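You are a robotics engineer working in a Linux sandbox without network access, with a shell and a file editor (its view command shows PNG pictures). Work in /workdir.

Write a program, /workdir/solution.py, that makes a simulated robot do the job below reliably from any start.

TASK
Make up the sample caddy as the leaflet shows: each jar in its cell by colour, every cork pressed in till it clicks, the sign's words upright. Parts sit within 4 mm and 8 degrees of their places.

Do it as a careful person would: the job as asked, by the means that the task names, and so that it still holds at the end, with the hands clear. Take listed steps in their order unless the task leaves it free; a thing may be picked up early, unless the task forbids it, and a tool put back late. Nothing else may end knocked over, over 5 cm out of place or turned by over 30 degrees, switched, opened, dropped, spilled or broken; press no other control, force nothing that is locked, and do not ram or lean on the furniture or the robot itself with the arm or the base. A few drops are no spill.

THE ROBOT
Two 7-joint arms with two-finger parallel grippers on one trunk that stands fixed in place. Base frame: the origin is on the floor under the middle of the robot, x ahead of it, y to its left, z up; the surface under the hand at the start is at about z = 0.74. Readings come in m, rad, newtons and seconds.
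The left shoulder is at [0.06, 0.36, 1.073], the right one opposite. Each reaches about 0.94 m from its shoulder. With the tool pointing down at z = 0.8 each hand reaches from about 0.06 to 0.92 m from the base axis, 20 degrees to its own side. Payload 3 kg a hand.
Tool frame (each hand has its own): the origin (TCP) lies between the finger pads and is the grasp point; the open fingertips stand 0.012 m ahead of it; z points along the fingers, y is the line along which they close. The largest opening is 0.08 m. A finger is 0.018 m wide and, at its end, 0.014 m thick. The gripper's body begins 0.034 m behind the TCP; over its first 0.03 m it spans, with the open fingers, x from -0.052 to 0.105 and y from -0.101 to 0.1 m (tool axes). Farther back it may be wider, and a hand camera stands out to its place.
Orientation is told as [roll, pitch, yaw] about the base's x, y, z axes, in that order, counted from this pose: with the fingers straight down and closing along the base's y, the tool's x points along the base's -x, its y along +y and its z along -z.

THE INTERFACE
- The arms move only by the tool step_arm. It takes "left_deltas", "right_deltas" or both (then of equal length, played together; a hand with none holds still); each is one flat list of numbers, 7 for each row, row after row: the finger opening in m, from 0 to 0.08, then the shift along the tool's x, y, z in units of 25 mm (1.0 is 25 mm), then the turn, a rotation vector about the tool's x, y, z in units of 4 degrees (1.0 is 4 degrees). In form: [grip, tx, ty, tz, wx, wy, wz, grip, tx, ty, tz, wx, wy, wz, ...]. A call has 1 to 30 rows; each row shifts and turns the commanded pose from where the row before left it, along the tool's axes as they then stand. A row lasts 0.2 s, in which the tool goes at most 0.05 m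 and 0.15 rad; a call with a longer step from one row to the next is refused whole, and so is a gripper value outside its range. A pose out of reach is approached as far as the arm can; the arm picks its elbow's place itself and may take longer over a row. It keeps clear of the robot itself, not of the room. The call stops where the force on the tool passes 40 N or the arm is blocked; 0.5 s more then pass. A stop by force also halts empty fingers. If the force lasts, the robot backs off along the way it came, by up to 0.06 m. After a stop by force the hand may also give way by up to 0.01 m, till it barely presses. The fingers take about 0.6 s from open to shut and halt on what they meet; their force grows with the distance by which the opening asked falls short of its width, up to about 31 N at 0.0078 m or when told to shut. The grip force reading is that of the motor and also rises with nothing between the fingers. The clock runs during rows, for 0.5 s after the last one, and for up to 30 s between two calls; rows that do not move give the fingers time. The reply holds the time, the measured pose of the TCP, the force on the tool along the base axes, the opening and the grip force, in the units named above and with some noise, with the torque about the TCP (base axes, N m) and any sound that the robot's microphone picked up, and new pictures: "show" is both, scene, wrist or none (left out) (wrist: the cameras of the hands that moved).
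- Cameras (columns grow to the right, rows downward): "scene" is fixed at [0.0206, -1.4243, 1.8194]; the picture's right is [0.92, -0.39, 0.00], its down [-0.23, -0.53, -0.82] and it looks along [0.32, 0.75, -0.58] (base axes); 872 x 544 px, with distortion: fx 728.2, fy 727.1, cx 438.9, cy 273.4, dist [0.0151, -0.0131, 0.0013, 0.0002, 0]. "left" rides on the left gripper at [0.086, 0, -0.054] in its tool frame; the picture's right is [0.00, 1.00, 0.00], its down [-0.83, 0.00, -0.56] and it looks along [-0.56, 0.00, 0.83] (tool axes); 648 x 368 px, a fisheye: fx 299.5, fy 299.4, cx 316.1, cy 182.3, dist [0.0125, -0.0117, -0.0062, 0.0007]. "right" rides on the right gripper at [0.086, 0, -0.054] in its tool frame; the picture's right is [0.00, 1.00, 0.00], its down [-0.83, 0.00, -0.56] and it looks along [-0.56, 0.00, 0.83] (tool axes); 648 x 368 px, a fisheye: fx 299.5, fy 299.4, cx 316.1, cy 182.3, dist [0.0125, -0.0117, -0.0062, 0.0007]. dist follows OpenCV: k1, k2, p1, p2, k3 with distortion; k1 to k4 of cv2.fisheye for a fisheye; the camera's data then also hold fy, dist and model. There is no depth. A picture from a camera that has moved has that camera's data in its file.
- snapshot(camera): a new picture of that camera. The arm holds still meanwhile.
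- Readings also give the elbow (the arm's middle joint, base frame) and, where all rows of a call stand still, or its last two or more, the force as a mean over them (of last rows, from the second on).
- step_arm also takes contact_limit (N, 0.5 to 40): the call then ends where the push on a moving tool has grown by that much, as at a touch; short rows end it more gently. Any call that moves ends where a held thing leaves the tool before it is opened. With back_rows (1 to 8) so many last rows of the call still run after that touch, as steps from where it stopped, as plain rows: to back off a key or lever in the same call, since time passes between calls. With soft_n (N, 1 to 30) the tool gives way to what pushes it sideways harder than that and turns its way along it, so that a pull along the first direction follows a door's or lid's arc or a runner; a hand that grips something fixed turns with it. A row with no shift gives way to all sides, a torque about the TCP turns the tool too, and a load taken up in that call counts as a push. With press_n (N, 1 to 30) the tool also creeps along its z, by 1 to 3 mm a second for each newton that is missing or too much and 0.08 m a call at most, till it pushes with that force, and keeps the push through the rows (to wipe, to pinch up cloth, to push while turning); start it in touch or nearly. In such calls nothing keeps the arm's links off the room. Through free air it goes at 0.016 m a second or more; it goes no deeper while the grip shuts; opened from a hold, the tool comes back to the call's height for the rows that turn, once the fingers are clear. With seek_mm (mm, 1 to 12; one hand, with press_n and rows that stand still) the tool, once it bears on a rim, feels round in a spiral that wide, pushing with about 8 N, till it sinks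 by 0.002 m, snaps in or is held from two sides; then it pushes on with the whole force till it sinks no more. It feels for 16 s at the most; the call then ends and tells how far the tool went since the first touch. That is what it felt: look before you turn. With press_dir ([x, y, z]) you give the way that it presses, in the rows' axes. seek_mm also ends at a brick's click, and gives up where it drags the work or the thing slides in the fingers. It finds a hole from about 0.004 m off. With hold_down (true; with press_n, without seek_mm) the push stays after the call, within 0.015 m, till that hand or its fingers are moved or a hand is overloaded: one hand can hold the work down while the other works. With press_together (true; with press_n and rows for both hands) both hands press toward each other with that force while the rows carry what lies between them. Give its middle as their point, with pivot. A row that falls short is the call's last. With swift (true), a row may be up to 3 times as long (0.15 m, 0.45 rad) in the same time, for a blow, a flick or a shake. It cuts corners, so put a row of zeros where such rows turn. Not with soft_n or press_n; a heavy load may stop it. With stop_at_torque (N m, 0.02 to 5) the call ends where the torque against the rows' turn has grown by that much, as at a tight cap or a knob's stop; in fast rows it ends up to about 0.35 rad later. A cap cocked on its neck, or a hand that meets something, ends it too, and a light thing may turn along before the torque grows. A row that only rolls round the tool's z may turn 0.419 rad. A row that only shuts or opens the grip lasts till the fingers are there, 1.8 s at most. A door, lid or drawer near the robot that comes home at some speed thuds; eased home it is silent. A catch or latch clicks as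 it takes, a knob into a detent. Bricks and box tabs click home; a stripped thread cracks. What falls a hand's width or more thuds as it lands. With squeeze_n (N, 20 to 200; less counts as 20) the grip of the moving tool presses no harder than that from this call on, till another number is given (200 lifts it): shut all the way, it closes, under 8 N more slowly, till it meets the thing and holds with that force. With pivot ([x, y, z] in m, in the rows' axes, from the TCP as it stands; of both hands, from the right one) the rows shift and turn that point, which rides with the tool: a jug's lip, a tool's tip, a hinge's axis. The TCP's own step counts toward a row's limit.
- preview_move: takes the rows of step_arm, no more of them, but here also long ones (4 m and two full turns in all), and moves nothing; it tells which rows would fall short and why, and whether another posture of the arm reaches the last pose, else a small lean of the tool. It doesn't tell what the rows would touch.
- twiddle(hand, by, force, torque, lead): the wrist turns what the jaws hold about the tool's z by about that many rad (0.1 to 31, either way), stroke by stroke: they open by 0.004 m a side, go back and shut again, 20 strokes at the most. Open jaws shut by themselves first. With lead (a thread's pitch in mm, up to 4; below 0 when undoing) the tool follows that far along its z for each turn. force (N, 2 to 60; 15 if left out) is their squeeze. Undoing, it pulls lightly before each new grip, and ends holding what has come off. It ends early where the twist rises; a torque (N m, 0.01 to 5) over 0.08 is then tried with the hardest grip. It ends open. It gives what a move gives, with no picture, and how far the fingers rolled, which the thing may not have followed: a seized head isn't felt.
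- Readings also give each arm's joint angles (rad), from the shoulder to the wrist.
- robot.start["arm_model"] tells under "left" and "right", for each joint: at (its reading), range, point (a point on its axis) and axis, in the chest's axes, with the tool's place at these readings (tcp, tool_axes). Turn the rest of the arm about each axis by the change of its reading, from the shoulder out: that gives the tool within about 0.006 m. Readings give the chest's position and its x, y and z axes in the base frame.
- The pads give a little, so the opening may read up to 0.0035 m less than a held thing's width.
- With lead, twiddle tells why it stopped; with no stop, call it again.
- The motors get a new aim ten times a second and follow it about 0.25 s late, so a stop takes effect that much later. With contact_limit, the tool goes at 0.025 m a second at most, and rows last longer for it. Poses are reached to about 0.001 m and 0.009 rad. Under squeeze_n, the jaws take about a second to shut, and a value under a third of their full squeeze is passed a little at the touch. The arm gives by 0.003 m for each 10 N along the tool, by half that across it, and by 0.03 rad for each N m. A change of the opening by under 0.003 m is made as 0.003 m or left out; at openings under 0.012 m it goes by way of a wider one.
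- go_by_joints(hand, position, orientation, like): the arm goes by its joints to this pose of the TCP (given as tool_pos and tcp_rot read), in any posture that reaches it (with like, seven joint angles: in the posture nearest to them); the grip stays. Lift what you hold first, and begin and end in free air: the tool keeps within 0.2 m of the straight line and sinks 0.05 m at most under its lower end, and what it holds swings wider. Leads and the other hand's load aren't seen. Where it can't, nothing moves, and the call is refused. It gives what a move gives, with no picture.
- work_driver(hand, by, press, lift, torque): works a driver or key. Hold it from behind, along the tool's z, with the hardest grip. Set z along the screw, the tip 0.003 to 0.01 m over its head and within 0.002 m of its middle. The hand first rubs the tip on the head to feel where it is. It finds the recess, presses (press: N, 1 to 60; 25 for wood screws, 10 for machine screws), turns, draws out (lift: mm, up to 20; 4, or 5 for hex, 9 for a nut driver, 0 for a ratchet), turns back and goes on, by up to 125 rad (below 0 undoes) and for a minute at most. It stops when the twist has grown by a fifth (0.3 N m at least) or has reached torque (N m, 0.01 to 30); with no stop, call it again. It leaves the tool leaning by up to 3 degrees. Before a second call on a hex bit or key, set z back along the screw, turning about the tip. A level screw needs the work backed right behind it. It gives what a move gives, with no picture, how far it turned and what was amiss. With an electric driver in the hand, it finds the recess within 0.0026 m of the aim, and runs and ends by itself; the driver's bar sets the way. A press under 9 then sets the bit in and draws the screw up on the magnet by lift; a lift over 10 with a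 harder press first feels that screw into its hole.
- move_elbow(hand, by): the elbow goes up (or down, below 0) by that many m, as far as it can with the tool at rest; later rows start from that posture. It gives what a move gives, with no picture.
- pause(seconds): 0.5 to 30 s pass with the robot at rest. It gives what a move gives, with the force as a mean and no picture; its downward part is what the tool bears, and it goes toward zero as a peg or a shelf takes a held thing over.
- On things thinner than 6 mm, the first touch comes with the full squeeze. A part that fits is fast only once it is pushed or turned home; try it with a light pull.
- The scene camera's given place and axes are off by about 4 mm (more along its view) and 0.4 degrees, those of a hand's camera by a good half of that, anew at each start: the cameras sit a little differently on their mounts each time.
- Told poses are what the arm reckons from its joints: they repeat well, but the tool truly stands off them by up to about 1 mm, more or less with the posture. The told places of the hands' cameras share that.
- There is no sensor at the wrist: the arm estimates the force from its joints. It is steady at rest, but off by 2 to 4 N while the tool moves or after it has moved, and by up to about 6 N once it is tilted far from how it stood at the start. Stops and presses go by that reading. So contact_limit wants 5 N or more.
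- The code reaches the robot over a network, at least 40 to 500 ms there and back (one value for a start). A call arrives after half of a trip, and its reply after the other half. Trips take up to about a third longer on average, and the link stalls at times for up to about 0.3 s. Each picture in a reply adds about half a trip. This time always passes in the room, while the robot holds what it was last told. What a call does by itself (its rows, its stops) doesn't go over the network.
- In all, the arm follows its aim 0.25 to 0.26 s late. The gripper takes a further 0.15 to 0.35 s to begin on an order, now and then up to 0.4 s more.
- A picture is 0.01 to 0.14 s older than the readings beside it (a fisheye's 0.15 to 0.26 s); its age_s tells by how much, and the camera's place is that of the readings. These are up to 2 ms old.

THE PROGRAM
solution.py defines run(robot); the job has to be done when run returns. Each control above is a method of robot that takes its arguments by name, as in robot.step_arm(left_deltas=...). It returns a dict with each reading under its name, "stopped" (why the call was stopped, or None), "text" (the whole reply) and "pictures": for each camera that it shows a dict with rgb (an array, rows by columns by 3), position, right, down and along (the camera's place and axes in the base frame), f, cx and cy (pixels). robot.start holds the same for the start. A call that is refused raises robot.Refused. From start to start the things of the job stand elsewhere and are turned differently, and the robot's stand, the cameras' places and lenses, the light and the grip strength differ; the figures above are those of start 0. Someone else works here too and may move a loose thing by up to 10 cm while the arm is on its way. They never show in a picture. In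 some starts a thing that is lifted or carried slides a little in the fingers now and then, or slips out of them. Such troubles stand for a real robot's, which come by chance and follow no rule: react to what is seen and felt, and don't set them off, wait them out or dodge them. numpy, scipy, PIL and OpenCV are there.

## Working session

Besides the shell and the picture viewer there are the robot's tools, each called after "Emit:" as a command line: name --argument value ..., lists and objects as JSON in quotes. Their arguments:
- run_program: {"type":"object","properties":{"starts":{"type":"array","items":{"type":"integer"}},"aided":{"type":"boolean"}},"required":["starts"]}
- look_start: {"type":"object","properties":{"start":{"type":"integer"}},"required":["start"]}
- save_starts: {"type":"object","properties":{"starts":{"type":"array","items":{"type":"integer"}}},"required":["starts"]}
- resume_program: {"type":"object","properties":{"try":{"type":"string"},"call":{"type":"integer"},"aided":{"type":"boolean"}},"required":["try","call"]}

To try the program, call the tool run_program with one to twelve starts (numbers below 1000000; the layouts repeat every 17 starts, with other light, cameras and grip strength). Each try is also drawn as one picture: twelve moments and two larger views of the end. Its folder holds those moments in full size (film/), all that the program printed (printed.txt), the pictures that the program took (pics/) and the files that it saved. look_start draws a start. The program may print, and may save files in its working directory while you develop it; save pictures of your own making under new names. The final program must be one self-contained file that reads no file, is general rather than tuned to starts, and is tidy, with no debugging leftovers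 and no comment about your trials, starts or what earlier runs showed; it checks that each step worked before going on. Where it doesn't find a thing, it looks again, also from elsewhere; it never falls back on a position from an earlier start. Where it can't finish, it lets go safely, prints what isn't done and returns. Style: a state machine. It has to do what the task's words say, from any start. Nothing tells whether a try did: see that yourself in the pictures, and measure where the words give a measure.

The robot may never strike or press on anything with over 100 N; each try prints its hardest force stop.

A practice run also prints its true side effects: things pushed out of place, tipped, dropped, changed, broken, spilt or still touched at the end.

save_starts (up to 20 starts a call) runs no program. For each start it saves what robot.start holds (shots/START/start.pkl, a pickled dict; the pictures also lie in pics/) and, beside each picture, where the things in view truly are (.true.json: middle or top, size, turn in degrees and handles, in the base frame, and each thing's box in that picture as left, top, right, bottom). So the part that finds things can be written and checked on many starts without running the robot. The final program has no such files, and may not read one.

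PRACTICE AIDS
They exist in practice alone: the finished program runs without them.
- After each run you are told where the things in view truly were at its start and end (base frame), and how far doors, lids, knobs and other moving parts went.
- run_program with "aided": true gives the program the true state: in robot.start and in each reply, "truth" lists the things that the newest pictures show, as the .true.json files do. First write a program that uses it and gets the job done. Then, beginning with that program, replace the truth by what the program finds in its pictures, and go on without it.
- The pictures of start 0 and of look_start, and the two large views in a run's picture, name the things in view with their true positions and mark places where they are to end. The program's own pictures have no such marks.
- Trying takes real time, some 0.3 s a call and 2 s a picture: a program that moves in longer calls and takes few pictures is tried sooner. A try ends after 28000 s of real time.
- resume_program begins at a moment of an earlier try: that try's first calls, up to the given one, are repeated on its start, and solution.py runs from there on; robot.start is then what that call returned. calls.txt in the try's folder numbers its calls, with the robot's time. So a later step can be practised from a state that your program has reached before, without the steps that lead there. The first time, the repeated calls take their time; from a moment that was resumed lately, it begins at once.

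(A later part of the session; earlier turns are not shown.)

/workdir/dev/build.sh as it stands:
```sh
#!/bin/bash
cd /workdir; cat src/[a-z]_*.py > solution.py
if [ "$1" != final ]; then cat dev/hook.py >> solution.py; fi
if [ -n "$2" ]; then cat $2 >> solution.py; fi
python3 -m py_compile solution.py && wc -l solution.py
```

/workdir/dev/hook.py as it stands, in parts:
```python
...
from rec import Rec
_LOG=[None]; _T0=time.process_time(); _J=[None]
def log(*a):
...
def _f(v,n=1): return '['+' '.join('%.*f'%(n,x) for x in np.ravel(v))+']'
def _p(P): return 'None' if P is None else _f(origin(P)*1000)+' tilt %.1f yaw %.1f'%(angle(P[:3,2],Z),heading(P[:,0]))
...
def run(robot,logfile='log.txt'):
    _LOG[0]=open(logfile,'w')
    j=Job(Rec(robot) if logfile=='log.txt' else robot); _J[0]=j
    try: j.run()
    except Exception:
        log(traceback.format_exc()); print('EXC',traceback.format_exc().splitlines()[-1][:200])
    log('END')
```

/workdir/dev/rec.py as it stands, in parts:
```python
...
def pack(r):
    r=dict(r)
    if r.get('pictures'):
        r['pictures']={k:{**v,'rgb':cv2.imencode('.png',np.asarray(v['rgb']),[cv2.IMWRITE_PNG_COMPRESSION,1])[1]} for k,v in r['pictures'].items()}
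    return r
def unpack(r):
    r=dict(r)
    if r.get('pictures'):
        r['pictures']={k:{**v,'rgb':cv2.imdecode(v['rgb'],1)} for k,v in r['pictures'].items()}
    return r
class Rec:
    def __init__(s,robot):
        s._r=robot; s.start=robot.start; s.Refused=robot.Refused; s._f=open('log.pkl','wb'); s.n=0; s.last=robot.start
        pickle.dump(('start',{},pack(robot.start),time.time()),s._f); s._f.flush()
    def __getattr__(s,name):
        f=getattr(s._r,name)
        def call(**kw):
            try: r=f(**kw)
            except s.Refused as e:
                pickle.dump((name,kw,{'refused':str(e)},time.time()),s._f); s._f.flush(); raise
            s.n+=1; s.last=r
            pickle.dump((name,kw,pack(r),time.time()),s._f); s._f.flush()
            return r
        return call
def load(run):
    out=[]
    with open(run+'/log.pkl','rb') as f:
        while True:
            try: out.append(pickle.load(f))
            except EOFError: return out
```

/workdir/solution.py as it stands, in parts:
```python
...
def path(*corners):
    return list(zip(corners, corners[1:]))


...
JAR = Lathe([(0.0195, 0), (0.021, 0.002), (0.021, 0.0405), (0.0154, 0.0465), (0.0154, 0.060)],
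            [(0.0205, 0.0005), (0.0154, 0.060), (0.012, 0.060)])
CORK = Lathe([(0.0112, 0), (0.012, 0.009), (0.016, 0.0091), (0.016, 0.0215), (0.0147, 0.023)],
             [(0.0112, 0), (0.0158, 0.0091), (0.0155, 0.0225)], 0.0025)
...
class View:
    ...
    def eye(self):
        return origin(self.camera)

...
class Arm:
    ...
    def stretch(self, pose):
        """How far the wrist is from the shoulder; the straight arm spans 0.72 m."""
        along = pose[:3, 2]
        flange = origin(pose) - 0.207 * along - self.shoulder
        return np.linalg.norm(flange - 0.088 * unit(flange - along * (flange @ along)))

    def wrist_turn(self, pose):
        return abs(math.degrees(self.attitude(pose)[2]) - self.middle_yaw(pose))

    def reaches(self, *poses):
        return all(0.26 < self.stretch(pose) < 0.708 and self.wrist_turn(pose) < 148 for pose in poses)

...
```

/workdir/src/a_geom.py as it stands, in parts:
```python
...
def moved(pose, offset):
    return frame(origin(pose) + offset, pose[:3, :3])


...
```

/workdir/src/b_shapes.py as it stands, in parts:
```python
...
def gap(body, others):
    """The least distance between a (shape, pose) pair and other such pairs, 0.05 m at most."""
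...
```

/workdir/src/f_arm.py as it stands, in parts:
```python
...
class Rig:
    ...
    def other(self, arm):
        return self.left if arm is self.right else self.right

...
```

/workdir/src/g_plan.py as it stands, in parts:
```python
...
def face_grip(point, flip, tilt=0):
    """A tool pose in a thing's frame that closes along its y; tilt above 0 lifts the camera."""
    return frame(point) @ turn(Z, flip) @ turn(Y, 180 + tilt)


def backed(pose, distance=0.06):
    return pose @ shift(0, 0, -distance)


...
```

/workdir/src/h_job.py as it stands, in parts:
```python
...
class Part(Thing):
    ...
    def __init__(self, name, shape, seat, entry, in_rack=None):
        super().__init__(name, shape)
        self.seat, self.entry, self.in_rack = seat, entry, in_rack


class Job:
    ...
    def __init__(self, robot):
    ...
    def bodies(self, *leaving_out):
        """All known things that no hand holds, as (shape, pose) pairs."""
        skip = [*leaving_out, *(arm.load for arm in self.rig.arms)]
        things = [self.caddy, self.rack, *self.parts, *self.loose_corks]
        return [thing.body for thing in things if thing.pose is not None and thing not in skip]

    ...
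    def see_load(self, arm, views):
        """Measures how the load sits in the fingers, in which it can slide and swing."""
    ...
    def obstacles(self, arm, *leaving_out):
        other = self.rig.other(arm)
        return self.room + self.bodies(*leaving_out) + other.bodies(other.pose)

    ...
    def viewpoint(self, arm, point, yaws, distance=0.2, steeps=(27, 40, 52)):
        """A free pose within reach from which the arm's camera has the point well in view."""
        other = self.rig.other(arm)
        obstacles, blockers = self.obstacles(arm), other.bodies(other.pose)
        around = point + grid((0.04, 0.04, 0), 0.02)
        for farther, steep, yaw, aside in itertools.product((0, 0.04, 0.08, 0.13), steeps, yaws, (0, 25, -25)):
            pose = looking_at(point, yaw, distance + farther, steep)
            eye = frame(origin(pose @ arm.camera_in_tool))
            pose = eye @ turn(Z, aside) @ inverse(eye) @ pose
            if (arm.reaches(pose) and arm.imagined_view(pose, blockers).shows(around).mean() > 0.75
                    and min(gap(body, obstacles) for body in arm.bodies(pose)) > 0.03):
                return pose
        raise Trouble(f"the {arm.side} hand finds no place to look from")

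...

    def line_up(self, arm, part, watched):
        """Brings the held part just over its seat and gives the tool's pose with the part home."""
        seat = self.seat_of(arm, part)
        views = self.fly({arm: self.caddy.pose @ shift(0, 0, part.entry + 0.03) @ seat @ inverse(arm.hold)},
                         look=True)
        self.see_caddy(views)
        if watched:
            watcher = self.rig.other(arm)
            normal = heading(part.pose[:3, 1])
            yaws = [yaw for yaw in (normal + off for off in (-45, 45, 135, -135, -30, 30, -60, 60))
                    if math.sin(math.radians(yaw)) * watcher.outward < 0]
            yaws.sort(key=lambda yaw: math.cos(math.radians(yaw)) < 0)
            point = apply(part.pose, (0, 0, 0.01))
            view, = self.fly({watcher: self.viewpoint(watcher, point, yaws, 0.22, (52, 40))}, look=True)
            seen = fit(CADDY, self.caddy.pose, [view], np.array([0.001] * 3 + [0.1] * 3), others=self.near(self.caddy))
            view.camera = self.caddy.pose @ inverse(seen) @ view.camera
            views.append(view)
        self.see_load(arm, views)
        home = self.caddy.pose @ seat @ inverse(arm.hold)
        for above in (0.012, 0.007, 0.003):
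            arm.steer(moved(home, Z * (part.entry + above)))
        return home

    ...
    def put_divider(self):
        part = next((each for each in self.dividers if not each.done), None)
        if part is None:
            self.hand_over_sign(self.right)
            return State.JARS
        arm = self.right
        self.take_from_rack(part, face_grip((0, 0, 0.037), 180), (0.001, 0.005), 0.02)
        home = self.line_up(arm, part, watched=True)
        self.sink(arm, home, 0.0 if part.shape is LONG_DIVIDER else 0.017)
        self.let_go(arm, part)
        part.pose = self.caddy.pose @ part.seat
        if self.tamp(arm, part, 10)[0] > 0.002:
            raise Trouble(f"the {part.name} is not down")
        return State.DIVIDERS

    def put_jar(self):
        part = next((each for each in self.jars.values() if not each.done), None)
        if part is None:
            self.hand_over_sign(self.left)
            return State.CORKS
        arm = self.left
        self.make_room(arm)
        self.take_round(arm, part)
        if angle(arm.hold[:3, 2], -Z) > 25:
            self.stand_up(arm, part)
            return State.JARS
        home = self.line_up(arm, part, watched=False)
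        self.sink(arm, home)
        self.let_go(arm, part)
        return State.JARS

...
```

View /workdir/runs/008_start3/film.png

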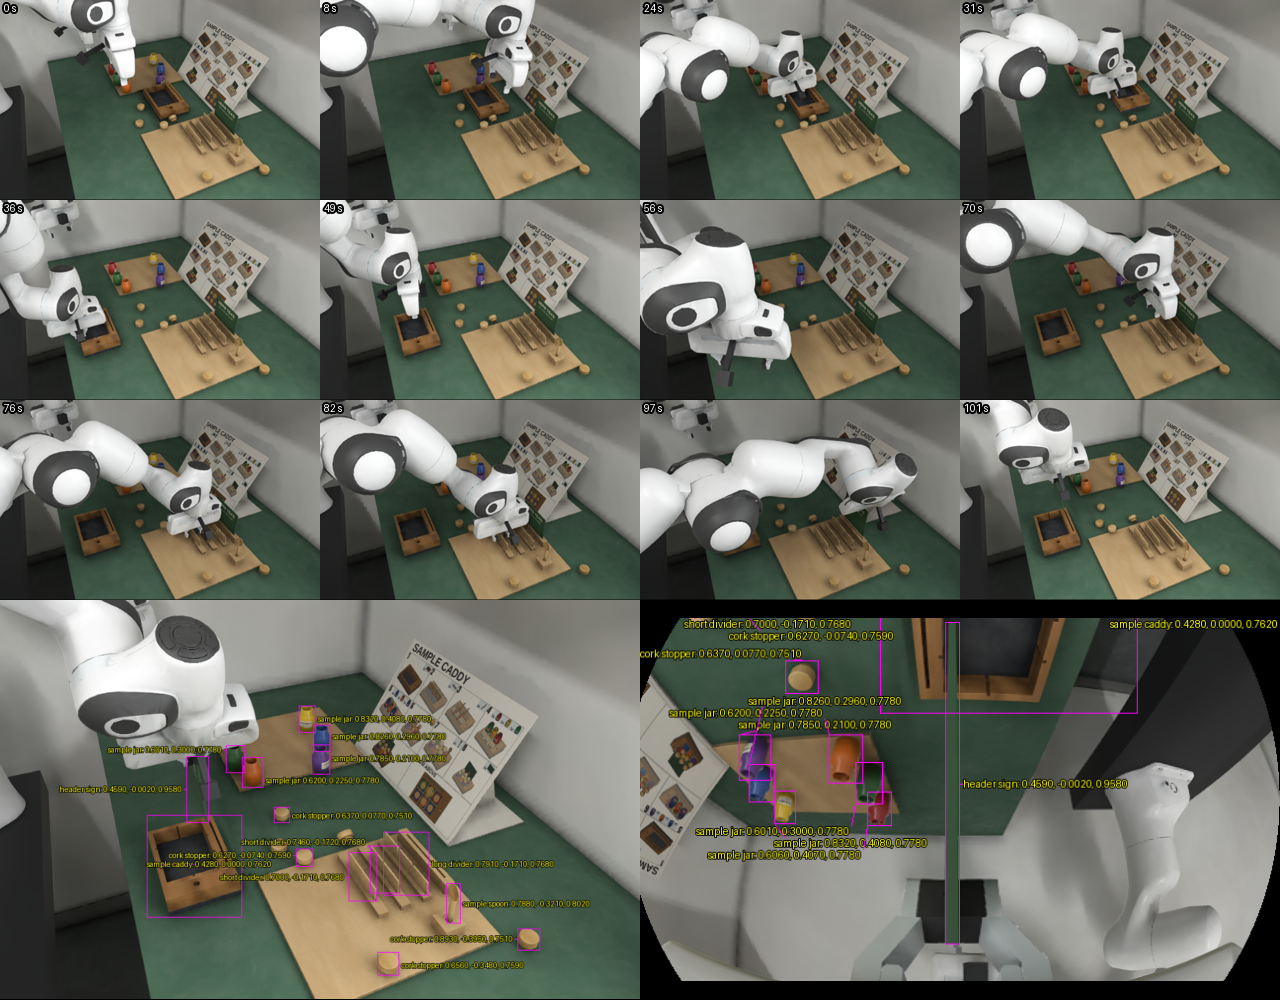

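```bash
cd /workdir; tail -5 runs/008_start3/calls.txt | cut -c1-200
python3 - <<'E'
import re
p='src/h_job.py'; s=open(p).read()
s=s.replace("obstacles, blockers = self.obstacles(arm), other.bodies(other.pose)","obstacles, blockers = self.obstacles(arm), [other.hand]")
open(p,'w').write(s)
p='dev/rec.py'; s=open(p).read()
s=s.replace('''    def __init__(s,robot):
        s._r=robot; s.start=robot.start; s.Refused=robot.Refused; s._f=open('log.pkl','wb'); s.n=0; s.last=robot.start
        pickle.dump(('start',{},pack(robot.start),time.time()),s._f); s._f.flush()
''','''    def __init__(s,robot,resume=None):
        s._old=[]; start=robot.start
        if resume:
            s._old=[l for l in load(resume[0]) if 'refused' not in l[2]][:resume[1]+1]; start=unpack(s._old[0][2])
        s._r=robot; s.start=start; s.Refused=robot.Refused; s._f=open('log.pkl','wb'); s.n=0; s.last=start; s.diverged=[]
        pickle.dump(('start',{},pack(start),time.time()),s._f); s._f.flush()
''').replace('''        def call(**kw):
            try: r=f(**kw)
''','''        def call(**kw):
            if s.n+1<len(s._old):
                s.n+=1; l=s._old[s.n]; pickle.dump(l,s._f); s._old[s.n]=None
                for k,v in kw.items():
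                    if k.endswith('deltas') and (len(v)!=len(l[1].get(k,[])) or np.abs(np.subtract(v,l[1][k])).max()>.02): s.diverged.append(s.n); print('diverged',s.n) if len(s.diverged)<3 else 0
                s.last=unpack(l[2]); return s.last
            try: r=f(**kw)
''')
open(p,'w').write(s)
p='dev/hook.py'; s=open(p).read()
s=s.replace("Rec(robot) if","Rec(robot,_RESUME) if").replace("_LOG=[None];","_RESUME=None; _LOG=[None];")
open(p,'w').write(s)
E
cat > dev/resume.sh <<'E'
#!/bin/bash
# usage: resume.sh 008_start3 38
echo "_RESUME=('/workdir/runs/$1',$2)" > /tmp/res.py; bash /workdir/dev/build.sh dev /tmp/res.py
E
chmod +x dev/*.sh; dev/resume.sh 008_start3 38
```

```text
34 93.4 s step_arm
35 94.7 s step_arm
36 96.7 s step_arm
37 97.6 s step_arm
38 101.0 s step_arm
1510 solution.py
```

Emit:
resume_program --try "008_start3" --call 38 --aided true

```text
start 3: the program ran to its end; ended at 141 s after 16 calls; force stops 0; side effects: caddy long is still touched; caddy header is still touched; picture: runs/009_start3/film.png
truly, at the start (base frame, m): sample caddy middle [0.746, 0.068, 0.762], turned -90.0 degrees; long divider middle [0.841, -0.172, 0.768], turned -90.0 degrees; short divider middle [0.796, -0.172, 0.768], turned -90.0 degrees; short divider middle [0.751, -0.172, 0.768], turned -90.0 degrees; sample jar middle [0.601, 0.3, 0.778], turned -156.0 degrees; sample jar middle [0.832, 0.408, 0.778], turned -32.0 degrees; sample jar middle [0.606, 0.407, 0.778], turned 59.0 degrees; sample jar middle [0.785, 0.21, 0.778], turned 33.0 degrees; sample jar middle [0.62, 0.225, 0.778], turned -146.0 degrees; sample jar middle [0.826, 0.296, 0.778], turned -149.0 degrees; sample spoon middle [0.836, -0.322, 0.802], turned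 -90.0 degrees; header sign middle [0.886, -0.172, 0.805], turned -90.0 degrees; cork stopper middle [0.637, 0.077, 0.751], turned 49.0 degrees; cork stopper middle [0.893, -0.395, 0.751], turned 105.0 degrees; cork stopper middle [0.704, -0.348, 0.759], turned -79.0 degrees; cork stopper middle [0.677, -0.074, 0.759], turned -165.0 degrees
truly, at the end (base frame, m): sample caddy middle [0.428, 0.0, 0.762], turned -90.0 degrees; long divider middle [0.418, 0.015, 0.835], turned -90.0 degrees; short divider middle [0.746, -0.172, 0.768], turned -90.0 degrees; short divider middle [0.7, -0.171, 0.768], turned -90.0 degrees; sample jar middle [0.601, 0.3, 0.778], turned -156.0 degrees; sample jar middle [0.832, 0.408, 0.778], turned -32.0 degrees; sample jar middle [0.606, 0.407, 0.778], turned 59.0 degrees; sample jar middle [0.785, 0.21, 0.778], turned 33.0 degrees; sample jar middle [0.62, 0.225, 0.778], turned -146.0 degrees; sample jar middle [0.826, 0.296, 0.778], turned -149.0 degrees; sample spoon middle [0.788, -0.321, 0.802], turned -89.0 degrees; header sign middle [0.4, 0.38, 0.963], turned -60.0 degrees; cork stopper middle [0.637, 0.077, 0.751], turned 49.0 degrees; cork stopper middle [0.893, -0.395, 0.751], turned 105.0 degrees; cork stopper middle [0.656, -0.348, 0.759], turned -78.0 degrees; cork stopper middle [0.627, -0.074, 0.759], turned -165.0 degrees
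DIVIDERS: the left hand finds no place to look from
```

```bash
cd /workdir; grep -n "" runs/009_start3/log.txt | sed -n '66,200p' | cut -d: -f2- | cut -c1-230
```

```text
[ 34  93.4 c8]   play r 4  {'contact_limit': 9} [836.9 -199.9 855.5] err [-0.6 0.5 0.5] [0.02 0.00 0.18] w 29.5 F [0.5, 0.6, -0.9] 
[ 35  94.7 c8]   play r 1   [836.7 -200.1 855.6] err [-0.8 0.3 0.6] [0.02 0.10 0.12] w 2.5 F [-0.2, 0.6, -0.5] 
[ 36  96.7 c8]   play r 4  {'contact_limit': 15} [836.6 -200.5 891.2] err [-0.9 -0.1 1.2] [0.02 0.00 0.18] w 2.5 F [-1.3, 0.8, -2.1]  | vs truth [0.3 1.2 0.1] tilt 0 yaw -90.0
[ 36  96.7 c8]   > hand_over_sign
[ 37  97.6 c8]   play l 1   [399.8 379.9 1019.5] err [-0.2 -0.1 -0.5] [-0.14 -0.21 0.18] w 79.9 F [-1.4, 0.1, 0.4] 
[ 38 101.0 c8]   play r 13   [459.2 -30.2 1008.0] err [-0.8 -0.5 0.4] [0.06 -0.20 0.30] w 2.5 F [0.7, 2.2, -1.5]  | vs truth [0.2 1.6 -0.1] tilt 0 yaw -90.0
[ 39 112.2 c9]   play l 10 L  [389.0 35.5 1068.7] err [0.1 -0.0 0.2] [0.00 0.21 0.11] w 29.5 F [0.5, -0.2, 0.2] 
[ 40 112.2 c9]   see_load sign score 0.84 slid [3.4 -0.5 -0.2] [-0.3 -0.2 -0.1]  | vs truth [1.1 -1.2 -1.7] tilt 0 yaw -90.0
[ 41 114.0 c9]   play l 3   [459.6 76.9 1092.7] err [0.1 0.7 -0.0] [-0.17 -0.01 -0.22] w 29.5 F [0.4, -1.0, 1.4] 
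[ 42 115.2 c9]   play l 2   [459.6 41.7 1032.1] err [-0.1 0.3 0.1] [-0.05 -0.11 -0.10] w 29.5 F [-0.3, -0.6, 0.2] 
[ 43 117.0 c9]   play l 3  {'contact_limit': 9} [460.2 26.4 1006.1] err [0.4 -0.2 0.2] [-0.05 -0.11 -0.10] w 29.5 F [-1.7, -0.1, -0.2] 
[ 44 118.3 c9]   play l 1   [459.8 26.3 1006.1] err [-0.0 -0.3 0.2] [-0.05 -0.16 -0.25] w 2.5 F [-4.0, 0.0, 0.1] 
[ 45 119.6 c9]   play r 1   [458.9 -30.0 1007.9] err [-1.1 -0.3 0.3] [0.11 -0.20 0.07] w 29.5 F [-0.2, 0.1, -0.5] 
[ 46 120.6 c9]   play r 2   [459.5 -60.2 1060.1] err [-0.5 -0.5 0.6] [0.06 -0.20 -0.05] w 29.5 F [0.9, 1.5, -1.1] 
[ 46 120.6 c9]   < hand_over_sign None
[ 47 123.4 c9]   play l 10   [399.4 380.2 1020.0] err [-0.6 0.2 0.0] [0.06 -0.10 -0.10] w 2.5 F [-1.9, 0.5, -2.0]  | vs truth [-0.1 -0.5 -1.9] tilt 30 yaw -60.0
[ 47 123.4 c9] == put_divider
[ 48 127.3 c9]   play r 15 L  [786.9 -170.2 893.2] err [-0.6 0.4 1.0] [0.00 -0.23 0.11] w 29.5 F [0.5, 1.1, 0.3] 
[ 48 127.3 c9]     settle 0.65 [835.6 -170.0 748.0] tilt 0.0 yaw -89.6 moved [-1.7 0.4 0.0]
[ 49 131.2 c9]   play r 14 L  [789.5 -169.9 846.0] err [-1.1 0.4 1.0] [-0.11 -0.12 -0.20] w 29.5 F [-0.9, 2.0, 0.3] 
[ 49 131.2 c9]     settle 0.64 [837.4 -170.5 748.0] tilt 0.0 yaw -89.7 moved [1.7 -0.5 0.0]
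[ 50 132.4 c9]   play r 1   [791.5 -170.3 815.8] err [-0.9 0.5 0.8] [-0.11 -0.12 -0.11] w 29.5 F [-0.2, 0.6, -1.0] 
[ 51 134.2 c9]   play r 4  {'contact_limit': 9} [791.5 -170.7 786.2] err [-0.9 0.1 1.2] [-0.11 -0.23 -0.11] w 29.5 F [-0.9, 0.9, -1.1] 
[ 52 135.3 c9]   play r 1   [791.1 -170.8 786.0] err [-1.3 -0.0 1.0] [-0.11 -0.12 0.01] w 2.2 F [-2.6, 0.9, -1.0] 
[ 53 136.8 c9]   play r 3  {'contact_limit': 15} [791.8 -170.4 806.3] err [-0.6 0.4 1.3] [-0.11 -0.23 -0.11] w 2.2 F [-1.2, 0.6, -0.3]  | vs truth [-0.1 0.6 0.3] tilt 0 yaw -90.0
[ 54 140.7 c9]   play r 14 L  [418.2 16.0 852.8] err [-1.5 0.3 0.8] [0.12 -0.23 0.13] w 2.2 F [-1.3, 1.7, -1.0]  | vs truth [0.3 1.1 -0.2] tilt 0 yaw -90.0
[ 54 140.7 c9]     settle 0.88 [429.5 -0.0 740.0] tilt 0.0 yaw -90.0 moved [2.3 0.2 0.0]
[ 54 140.7 c9]   see_caddy  | vs truth [1.5 -0.0 0.0] tilt 0 yaw -90.0
[ 54 140.7 c9] TROUBLE the left hand finds no place to look from
[ 54 140.7 c9] END
```

View /workdir/runs/009_start3/film.png

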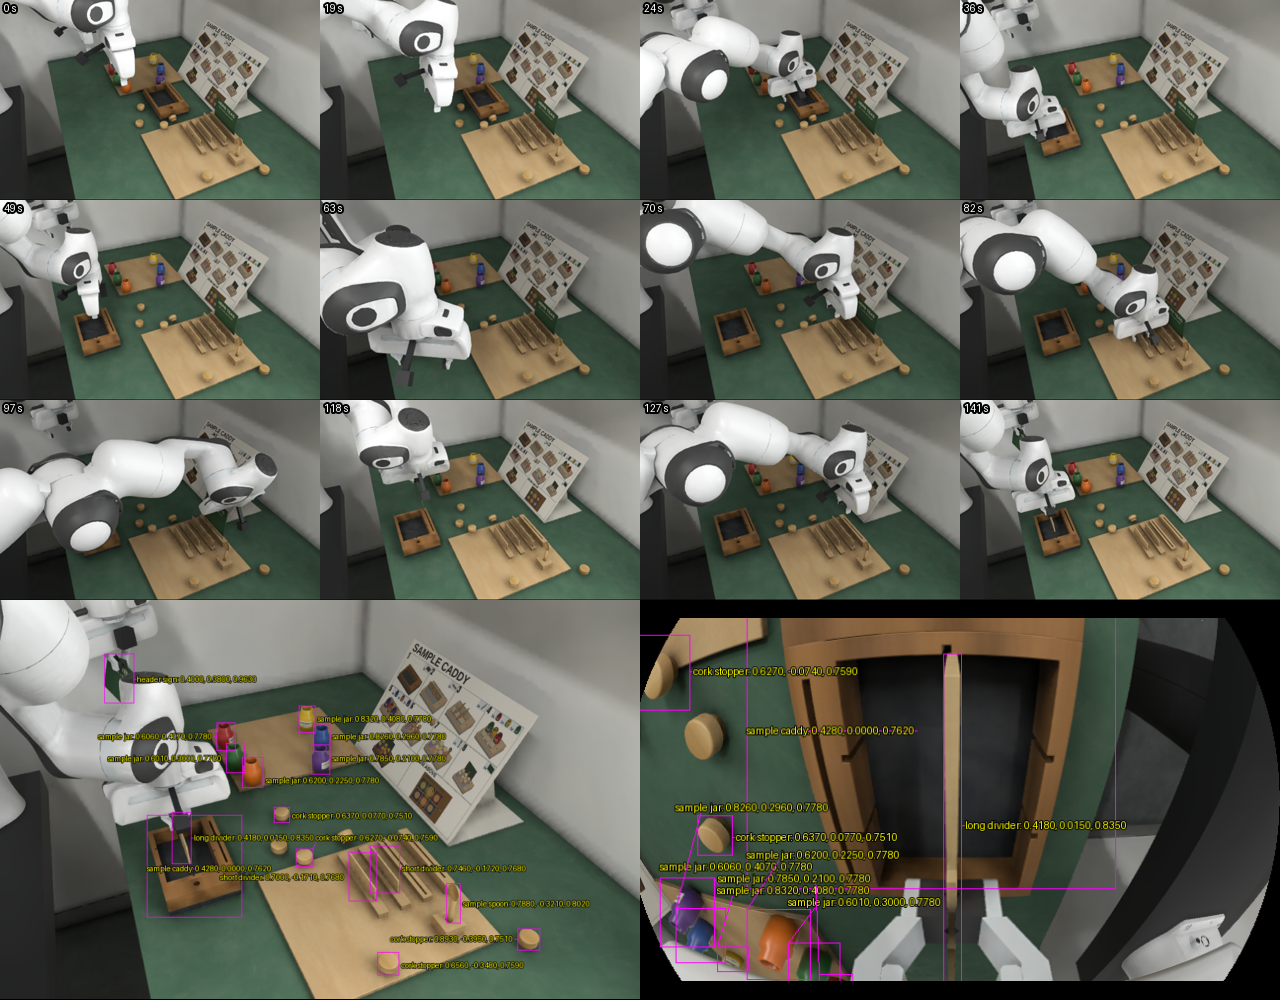

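```bash
cd /workdir; python3 - <<'E'
p='src/h_job.py'; s=open(p).read()
a=s.index("        if watched:"); b=s.index("        self.see_load(arm, views)\n        home =")
s=s[:a]+s[b:]
s=s.replace("def line_up(self, arm, part, watched):","def line_up(self, arm, part):").replace(", watched=True","").replace(", watched=False","")
open(p,'w').write(s)
E
cat > dev/kin.py <<'E'
"""dev: recorded survey, then a perfect kinematic robot with blind perception; catches planning errors"""
import sys,os; sys.path.insert(0,'/workdir/dev'); os.environ['OPENBLAS_NUM_THREADS']='1'
import numpy as np, copy
from scipy.spatial.transform import Rotation as R
from rec import load,unpack
class Kin:
    class Refused(Exception): pass
    def __init__(s,run,upto,g):
        s.L=load(run)[:upto+1]; s.start=unpack(s.L[0][2]); s.n=0; s.upto=upto; s.g=g; s.shut={'left':0,'right':0}; s.r=None; s.rows=0
    def pose(s,h): return s.g['frame'](s.r[h+'_tool_pos'],R.from_euler('xyz',s.r[h+'_tcp_rot']).as_matrix()@np.diag([-1.,1,-1]))
    def pic(s,h):
        p=dict(s.start['pictures'][h]); c=s.pose(h)@s.cit[h]
        p.update(position=c[:3,3],right=c[:3,0],down=c[:3,1],along=c[:3,2]); return p
    def snapshot(s,camera): return {'pictures':{camera:s.pic(camera)}}
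    def step_arm(s,**k):
        s.n+=1
        if s.n<=s.upto:
            s.r=unpack(s.L[s.n][2]); s.cit={a.side:a.camera_in_tool for a in s.g['_J'][0].rig.arms}; return s.r
        r=s.r=dict(s.r); r['truth']=[]; r['text']=''; r['stopped']=None; r['pictures']={}
        for a in s.g['_J'][0].rig.arms:
            h=a.side
            if h+'_deltas' not in k: continue
            P=a.aim; rows=np.reshape(k[h+'_deltas'],(-1,7)); assert len(rows)<=30
            for w in rows:
                assert np.linalg.norm(w[1:4])<=2.0001 and np.linalg.norm(w[4:])*np.radians(4)<=.15, w
                P=P@s.g['frame'](w[1:4]*.025,R.from_rotvec(np.radians(w[4:]*4)).as_matrix())
                if not a.reaches(P) and (a.stretch(P)>.715 or a.wrist_turn(P)>160 or a.stretch(P)<.25): s.g['log']('  !! UNREACH',h,P[:3,3].round(3),round(a.stretch(P),3),round(a.wrist_turn(P)))
            r[h+'_tool_pos']=list(P[:3,3]); r[h+'_tcp_rot']=list(R.from_matrix(P[:3,:3]@np.diag([-1.,1,-1])).as_euler('xyz'))
            r[h+'_gripper_width']=w[0] if w[0]>0 else s.shut[h]
            if w[0]>0: s.shut[h]=0
            if 'show' in k: r['pictures'][h]=s.pic(h)
        r['time_s']+=len(rows)*.2+1
        if 'press_n' in k: r['text']='click'
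        return r
def kin(run,upto=4,logfile='/tmp/kin.txt',extra=None):
    g={'__name__':'sol'}; src='/workdir/solution.py'; exec(compile(open(src).read(),src,'exec'),g)
    rb=Kin(run,upto,g); J=g['Job']
    exec(open('/workdir/dev/kin_stubs.py').read(),g|{'rb':rb,'g':g})
    if extra: extra(g)
    g['run'](rb,logfile); return g
if __name__=='__main__':
    for run in sys.argv[1:]:
        f='/tmp/kin_%s.txt'%run; g=kin('/workdir/runs/'+run,logfile=f)
        L=open(f).read().splitlines(); print(run,L[-1],'unreach',sum('UNREACH' in l for l in L),'standups',sum('> stand_up' in l for l in L),'troubles',sum('TROUBLE' in l for l in L))
E
cat > dev/kin_stubs.py <<'E'
for n in ('see_caddy','see_rack','see_round','see_load'): setattr(Job,n,lambda *a,**k: None)
g['fit_mount']=lambda shape,pose,views:(np.eye(4),pose)
_c=Job.close_on
def _close(j,arm,thing,grasp,widths,*a,**k):
    rb.shut[arm.side]=0.03 if thing.shape in (JAR,CORK) else np.mean(widths); return _c(j,arm,thing,grasp,widths,*a,**k)
Job.close_on=_close
_fc=g['find_corks']; _S=[]
def _corks(views,area,others=()):
    if not _S: _S.append(_fc(_J[0].views,area,others))
    return _S[0]
g['find_corks']=_corks
E
dev/build.sh; python3 dev/kin.py 008_start3 008_start2
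```

```text
1498 solution.py
BRING_CADDY: the fingers did not close on the caddy
008_start3 [  9  21.5 c7] END unreach 0 standups 0 troubles 1
BRING_CADDY: the fingers did not close on the caddy
008_start2 [  9  19.5 c8] END unreach 0 standups 0 troubles 1
```

```bash
cd /workdir; sed -i 's/            if w\[0\]>0: s.shut\[h\]=0\n//' dev/kin.py; python3 - <<'E'
p='dev/kin.py'; s=open(p).read()
s=s.replace("            if w[0]>0: s.shut[h]=0\n","            if w[0]>0 and s.was.get(h)==0: s.shut[h]=0\n            s.was[h]=w[0]\n").replace("s.rows=0","s.rows=0; s.was={}")
open(p,'w').write(s)
E
python3 dev/kin.py 008_start3 008_start2; grep -h -B3 -A12 'Traceback\|TROUBLE' /tmp/kin_008_start3.txt | cut -c1-200 | tail -30
```

```text
CORKS: the cork of the green jar is out of reach
008_start3 [214 425.9 c28] END unreach 0 standups 0 troubles 1
008_start2 [276 535.5 c32] END unreach 0 standups 0 troubles 0
[214 425.9 c27]   play r 2   [447.0 16.0 876.5] err [0.0 0.0 0.0] [0.00 -0.00 -0.00] w 40.0 F [1.0, 0.3, -0.4] 
[214 425.9 c27]     TEXT ['']
[214 425.9 c27] == put_cork
[214 425.9 c28] TROUBLE the cork of the green jar is out of reach
[214 425.9 c28] END
```

```bash
cd /workdir; grep -h 'cork 0' /tmp/kin_008_start3.txt /tmp/kin_008_start2.txt| cut -c1-200; cat > /tmp/t.py <<'E'
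import sys; sys.path.insert(0,'/workdir/dev')
from kin import *
g=kin('/workdir/runs/008_start3'); globals().update({k:v for k,v in g.items() if not k.startswith('__')})
j=_J[0]; t=j.corks['green']; arm=j.right; print(_p(t.pose))
for tilt in (0,10,20,30,40,50,-10,-20,-30,-40):
  out=[]
  for spin in range(0,360,30):
    G=t.pose@face_grip((0,0,CORK.height-.0015-.00006*abs(tilt)),spin,tilt)
    out.append('%3d/%3d/%3d'%(arm.stretch(G)*1000,max(arm.stretch(backed(G)),arm.stretch(moved(G,.04*Z)))*1000,1000*gap(arm.bodies(G,.048)[0],j.obstacles(arm,t))))
  print(tilt,' '.join(out))
E
python3 /tmp/t.py
```

```text
[190 388.1 c27]     cork 0.79 [597.1 -17.5 738.9] tilt 3.5 yaw -0.0
[190 388.1 c27]     cork 0.77 [634.2 75.7 737.5] tilt 2.0 yaw 0.0
[190 388.1 c27]     cork 0.60 [828.6 -234.3 750.3] tilt 62.9 yaw 0.0
[190 388.1 c27]     cork 0.59 [683.2 -73.7 746.7] tilt 16.6 yaw -179.9
[190 388.1 c27]     cork 0.54 [892.1 -395.8 739.0] tilt 2.0 yaw -0.0
[190 388.1 c27]     cork 0.47 [964.7 -11.4 760.6] tilt 88.7 yaw 2.1
[190 388.1 c27]     cork 0.47 [704.2 -346.0 747.2] tilt 8.4 yaw -90.1
[190 388.1 c27]     cork 0.45 [836.9 -183.1 743.9] tilt 19.7 yaw 0.0
[190 388.1 c27]     cork 0.44 [731.2 -58.0 749.1] tilt 63.3 yaw 100.2
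[190 388.1 c27]     cork 0.36 [832.4 -118.9 748.9] tilt 1.8 yaw -0.0
[182 370.5 c29]     cork 0.78 [473.6 -367.0 741.9] tilt 1.0 yaw -0.0
[182 370.5 c29]     cork 0.71 [390.1 -52.9 738.7] tilt 5.8 yaw 0.0
[182 370.5 c29]     cork 0.70 [479.5 -61.5 738.8] tilt 4.0 yaw -0.1
[182 370.5 c29]     cork 0.69 [677.6 -370.2 746.0] tilt 2.0 yaw -0.0
[182 370.5 c29]     cork 0.48 [539.4 -304.1 748.0] tilt 2.6 yaw -0.0
[182 370.5 c29]     cork 0.46 [560.1 -97.9 743.4] tilt 1.9 yaw 0.0
[182 370.5 c29]     cork 0.43 [1043.7 160.8 765.3] tilt 93.5 yaw 19.9
[182 370.5 c29]     cork 0.33 [1021.0 -74.2 743.3] tilt 23.7 yaw -135.0
[182 370.5 c29]     cork 0.32 [1024.8 -574.9 758.2] tilt 63.5 yaw -180.0
CORKS: the cork of the green jar is out of reach
[828.6 -234.3 750.3] tilt 62.9 yaw 0.0
0 949/998/-23 949/998/-36 949/998/-58 949/998/-56 949/998/-58 949/998/-53 949/998/-56 949/998/-53 949/998/-58 949/998/-56 949/998/-58 949/998/-36
10 980/1034/-23 979/1032/-43 969/1021/-64 953/1002/-59 935/982/-53 922/966/-39 914/958/-42 915/959/-39 925/970/-53 940/987/-59 957/1007/-64 972/1024/-43
20 1007/1064/-23 1005/1061/-50 983/1037/-69 951/1000/-62 918/962/-49 891/930/-27 877/913/-25 879/916/-24 897/937/-48 926/971/-62 960/1011/-69 990/1045/-50
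30 1030/1089/-45 1025/1084/-56 991/1046/-69 944/993/-66 896/936/-49 858/890/-23 838/866/ -8 841/870/-14 866/901/-44 908/951/-66 957/1007/-69 1002/1058/-56
40 1047/1106/-69 1039/1098/-69 992/1048/-69 933/979/-69 872/908/-40 824/849/-10 799/817/ -8 802/822/-10 834/862/-40 887/926/-69 949/998/-69 1006/1063/-69
50 1053/1113/-69 1042/1102/-69 987/1041/-69 917/961/-68 846/876/-41 789/806/-10 760/769/ -7 765/774/-10 802/822/-41 864/898/-68 936/983/-69 1003/1059/-69
-10 914/958/-16 915/959/-29 925/970/-53 940/987/-59 957/1007/-64 972/1024/-65 980/1034/-69 979/1032/-65 969/1021/-64 953/1002/-59 935/982/-53 922/966/-29
-20 877/913/ -7 879/916/-22 897/937/-48 926/971/-62 960/1011/-69 990/1045/-69 1007/1064/-69 1005/1061/-69 983/1037/-69 951/1000/-62 918/962/-49 891/930/-27
-30 838/866/ -8 841/870/-14 866/901/-44 908/951/-66 957/1007/-69 1002/1058/-69 1030/1089/-69 1025/1084/-69 991/1046/-69 944/993/-66 896/936/-49 858/890/-23
-40 799/817/ -8 802/822/-10 834/862/-40 887/926/-69 949/998/-69 1006/1063/-69 1047/1106/-69 1039/1098/-69 992/1048/-69 933/979/-69 872/908/-40 824/849/-10
```

```bash
cd /workdir; head -3 runs/009_start3/calls.txt; tail -18 runs/009_start3/calls.txt | tr '\n' ';'; dev/resume.sh 009_start3 54
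```

```text
1 2.5 s step_arm
2 4.8 s step_arm
3 7.6 s step_arm
37 97.6 s step_arm;38 101.0 s step_arm;39 112.2 s step_arm;40 112.5 s snapshot;41 114.0 s step_arm;42 115.2 s step_arm;43 117.0 s step_arm;44 118.3 s step_arm;45 119.6 s step_arm;46 120.6 s step_arm;47 123.4 s step_arm;48 127.3 s step_arm;49 131.2 s step_arm;50 132.4 s step_arm;51 134.2 s step_arm;52 135.3 s step_arm;53 136.8 s step_arm;54 140.7 s step_arm;1499 solution.py
```

Emit:
resume_program --try "009_start3" --call 54 --aided true

```text
start 3: the program ran to its end; ended at 467 s after 158 calls; force stops 0; side effects: caddy header is still touched; picture: runs/010_start3/film.png
truly, at the start (base frame, m): sample caddy middle [0.746, 0.068, 0.762], turned -90.0 degrees; long divider middle [0.841, -0.172, 0.768], turned -90.0 degrees; short divider middle [0.796, -0.172, 0.768], turned -90.0 degrees; short divider middle [0.751, -0.172, 0.768], turned -90.0 degrees; sample jar middle [0.601, 0.3, 0.778], turned -156.0 degrees; sample jar middle [0.832, 0.408, 0.778], turned -32.0 degrees; sample jar middle [0.606, 0.407, 0.778], turned 59.0 degrees; sample jar middle [0.785, 0.21, 0.778], turned 33.0 degrees; sample jar middle [0.62, 0.225, 0.778], turned -146.0 degrees; sample jar middle [0.826, 0.296, 0.778], turned -149.0 degrees; sample spoon middle [0.836, -0.322, 0.802], turned -90.0 degrees; header sign middle [0.886, -0.172, 0.805], turned -90.0 degrees; cork stopper middle [0.637, 0.077, 0.751], turned 49.0 degrees; cork stopper middle [0.893, -0.395, 0.751], turned 105.0 degrees; cork stopper middle [0.704, -0.348, 0.759], turned -79.0 degrees; cork stopper middle [0.677, -0.074, 0.759], turned -165.0 degrees
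truly, at the end (base frame, m): sample caddy middle [0.43, -0.002, 0.762], turned -90.0 degrees; long divider middle [0.422, 0.015, 0.774], turned -90.0 degrees; short divider middle [0.423, -0.01, 0.774], turned 180.0 degrees; short divider middle [0.422, 0.039, 0.774], turned 180.0 degrees; sample jar middle [0.447, 0.062, 0.784], turned -156.0 degrees; sample jar middle [0.448, 0.013, 0.784], turned -32.0 degrees; sample jar middle [0.448, -0.036, 0.784], turned 63.0 degrees; sample jar middle [0.397, 0.062, 0.784], turned 33.0 degrees; sample jar middle [0.397, 0.013, 0.784], turned -146.0 degrees; sample jar middle [0.398, -0.035, 0.784], turned -149.0 degrees; sample spoon middle [0.788, -0.321, 0.802], turned -89.0 degrees; header sign middle [0.402, 0.379, 0.963], turned -60.0 degrees; cork stopper middle [0.448, -0.036, 0.816], turned 50.0 degrees; cork stopper middle [0.893, -0.395, 0.751], turned 105.0 degrees; cork stopper middle [0.656, -0.348, 0.759], turned -78.0 degrees; cork stopper middle [0.627, -0.074, 0.759], turned -165.0 degrees
CORKS: the right hand fell short of its aim
```

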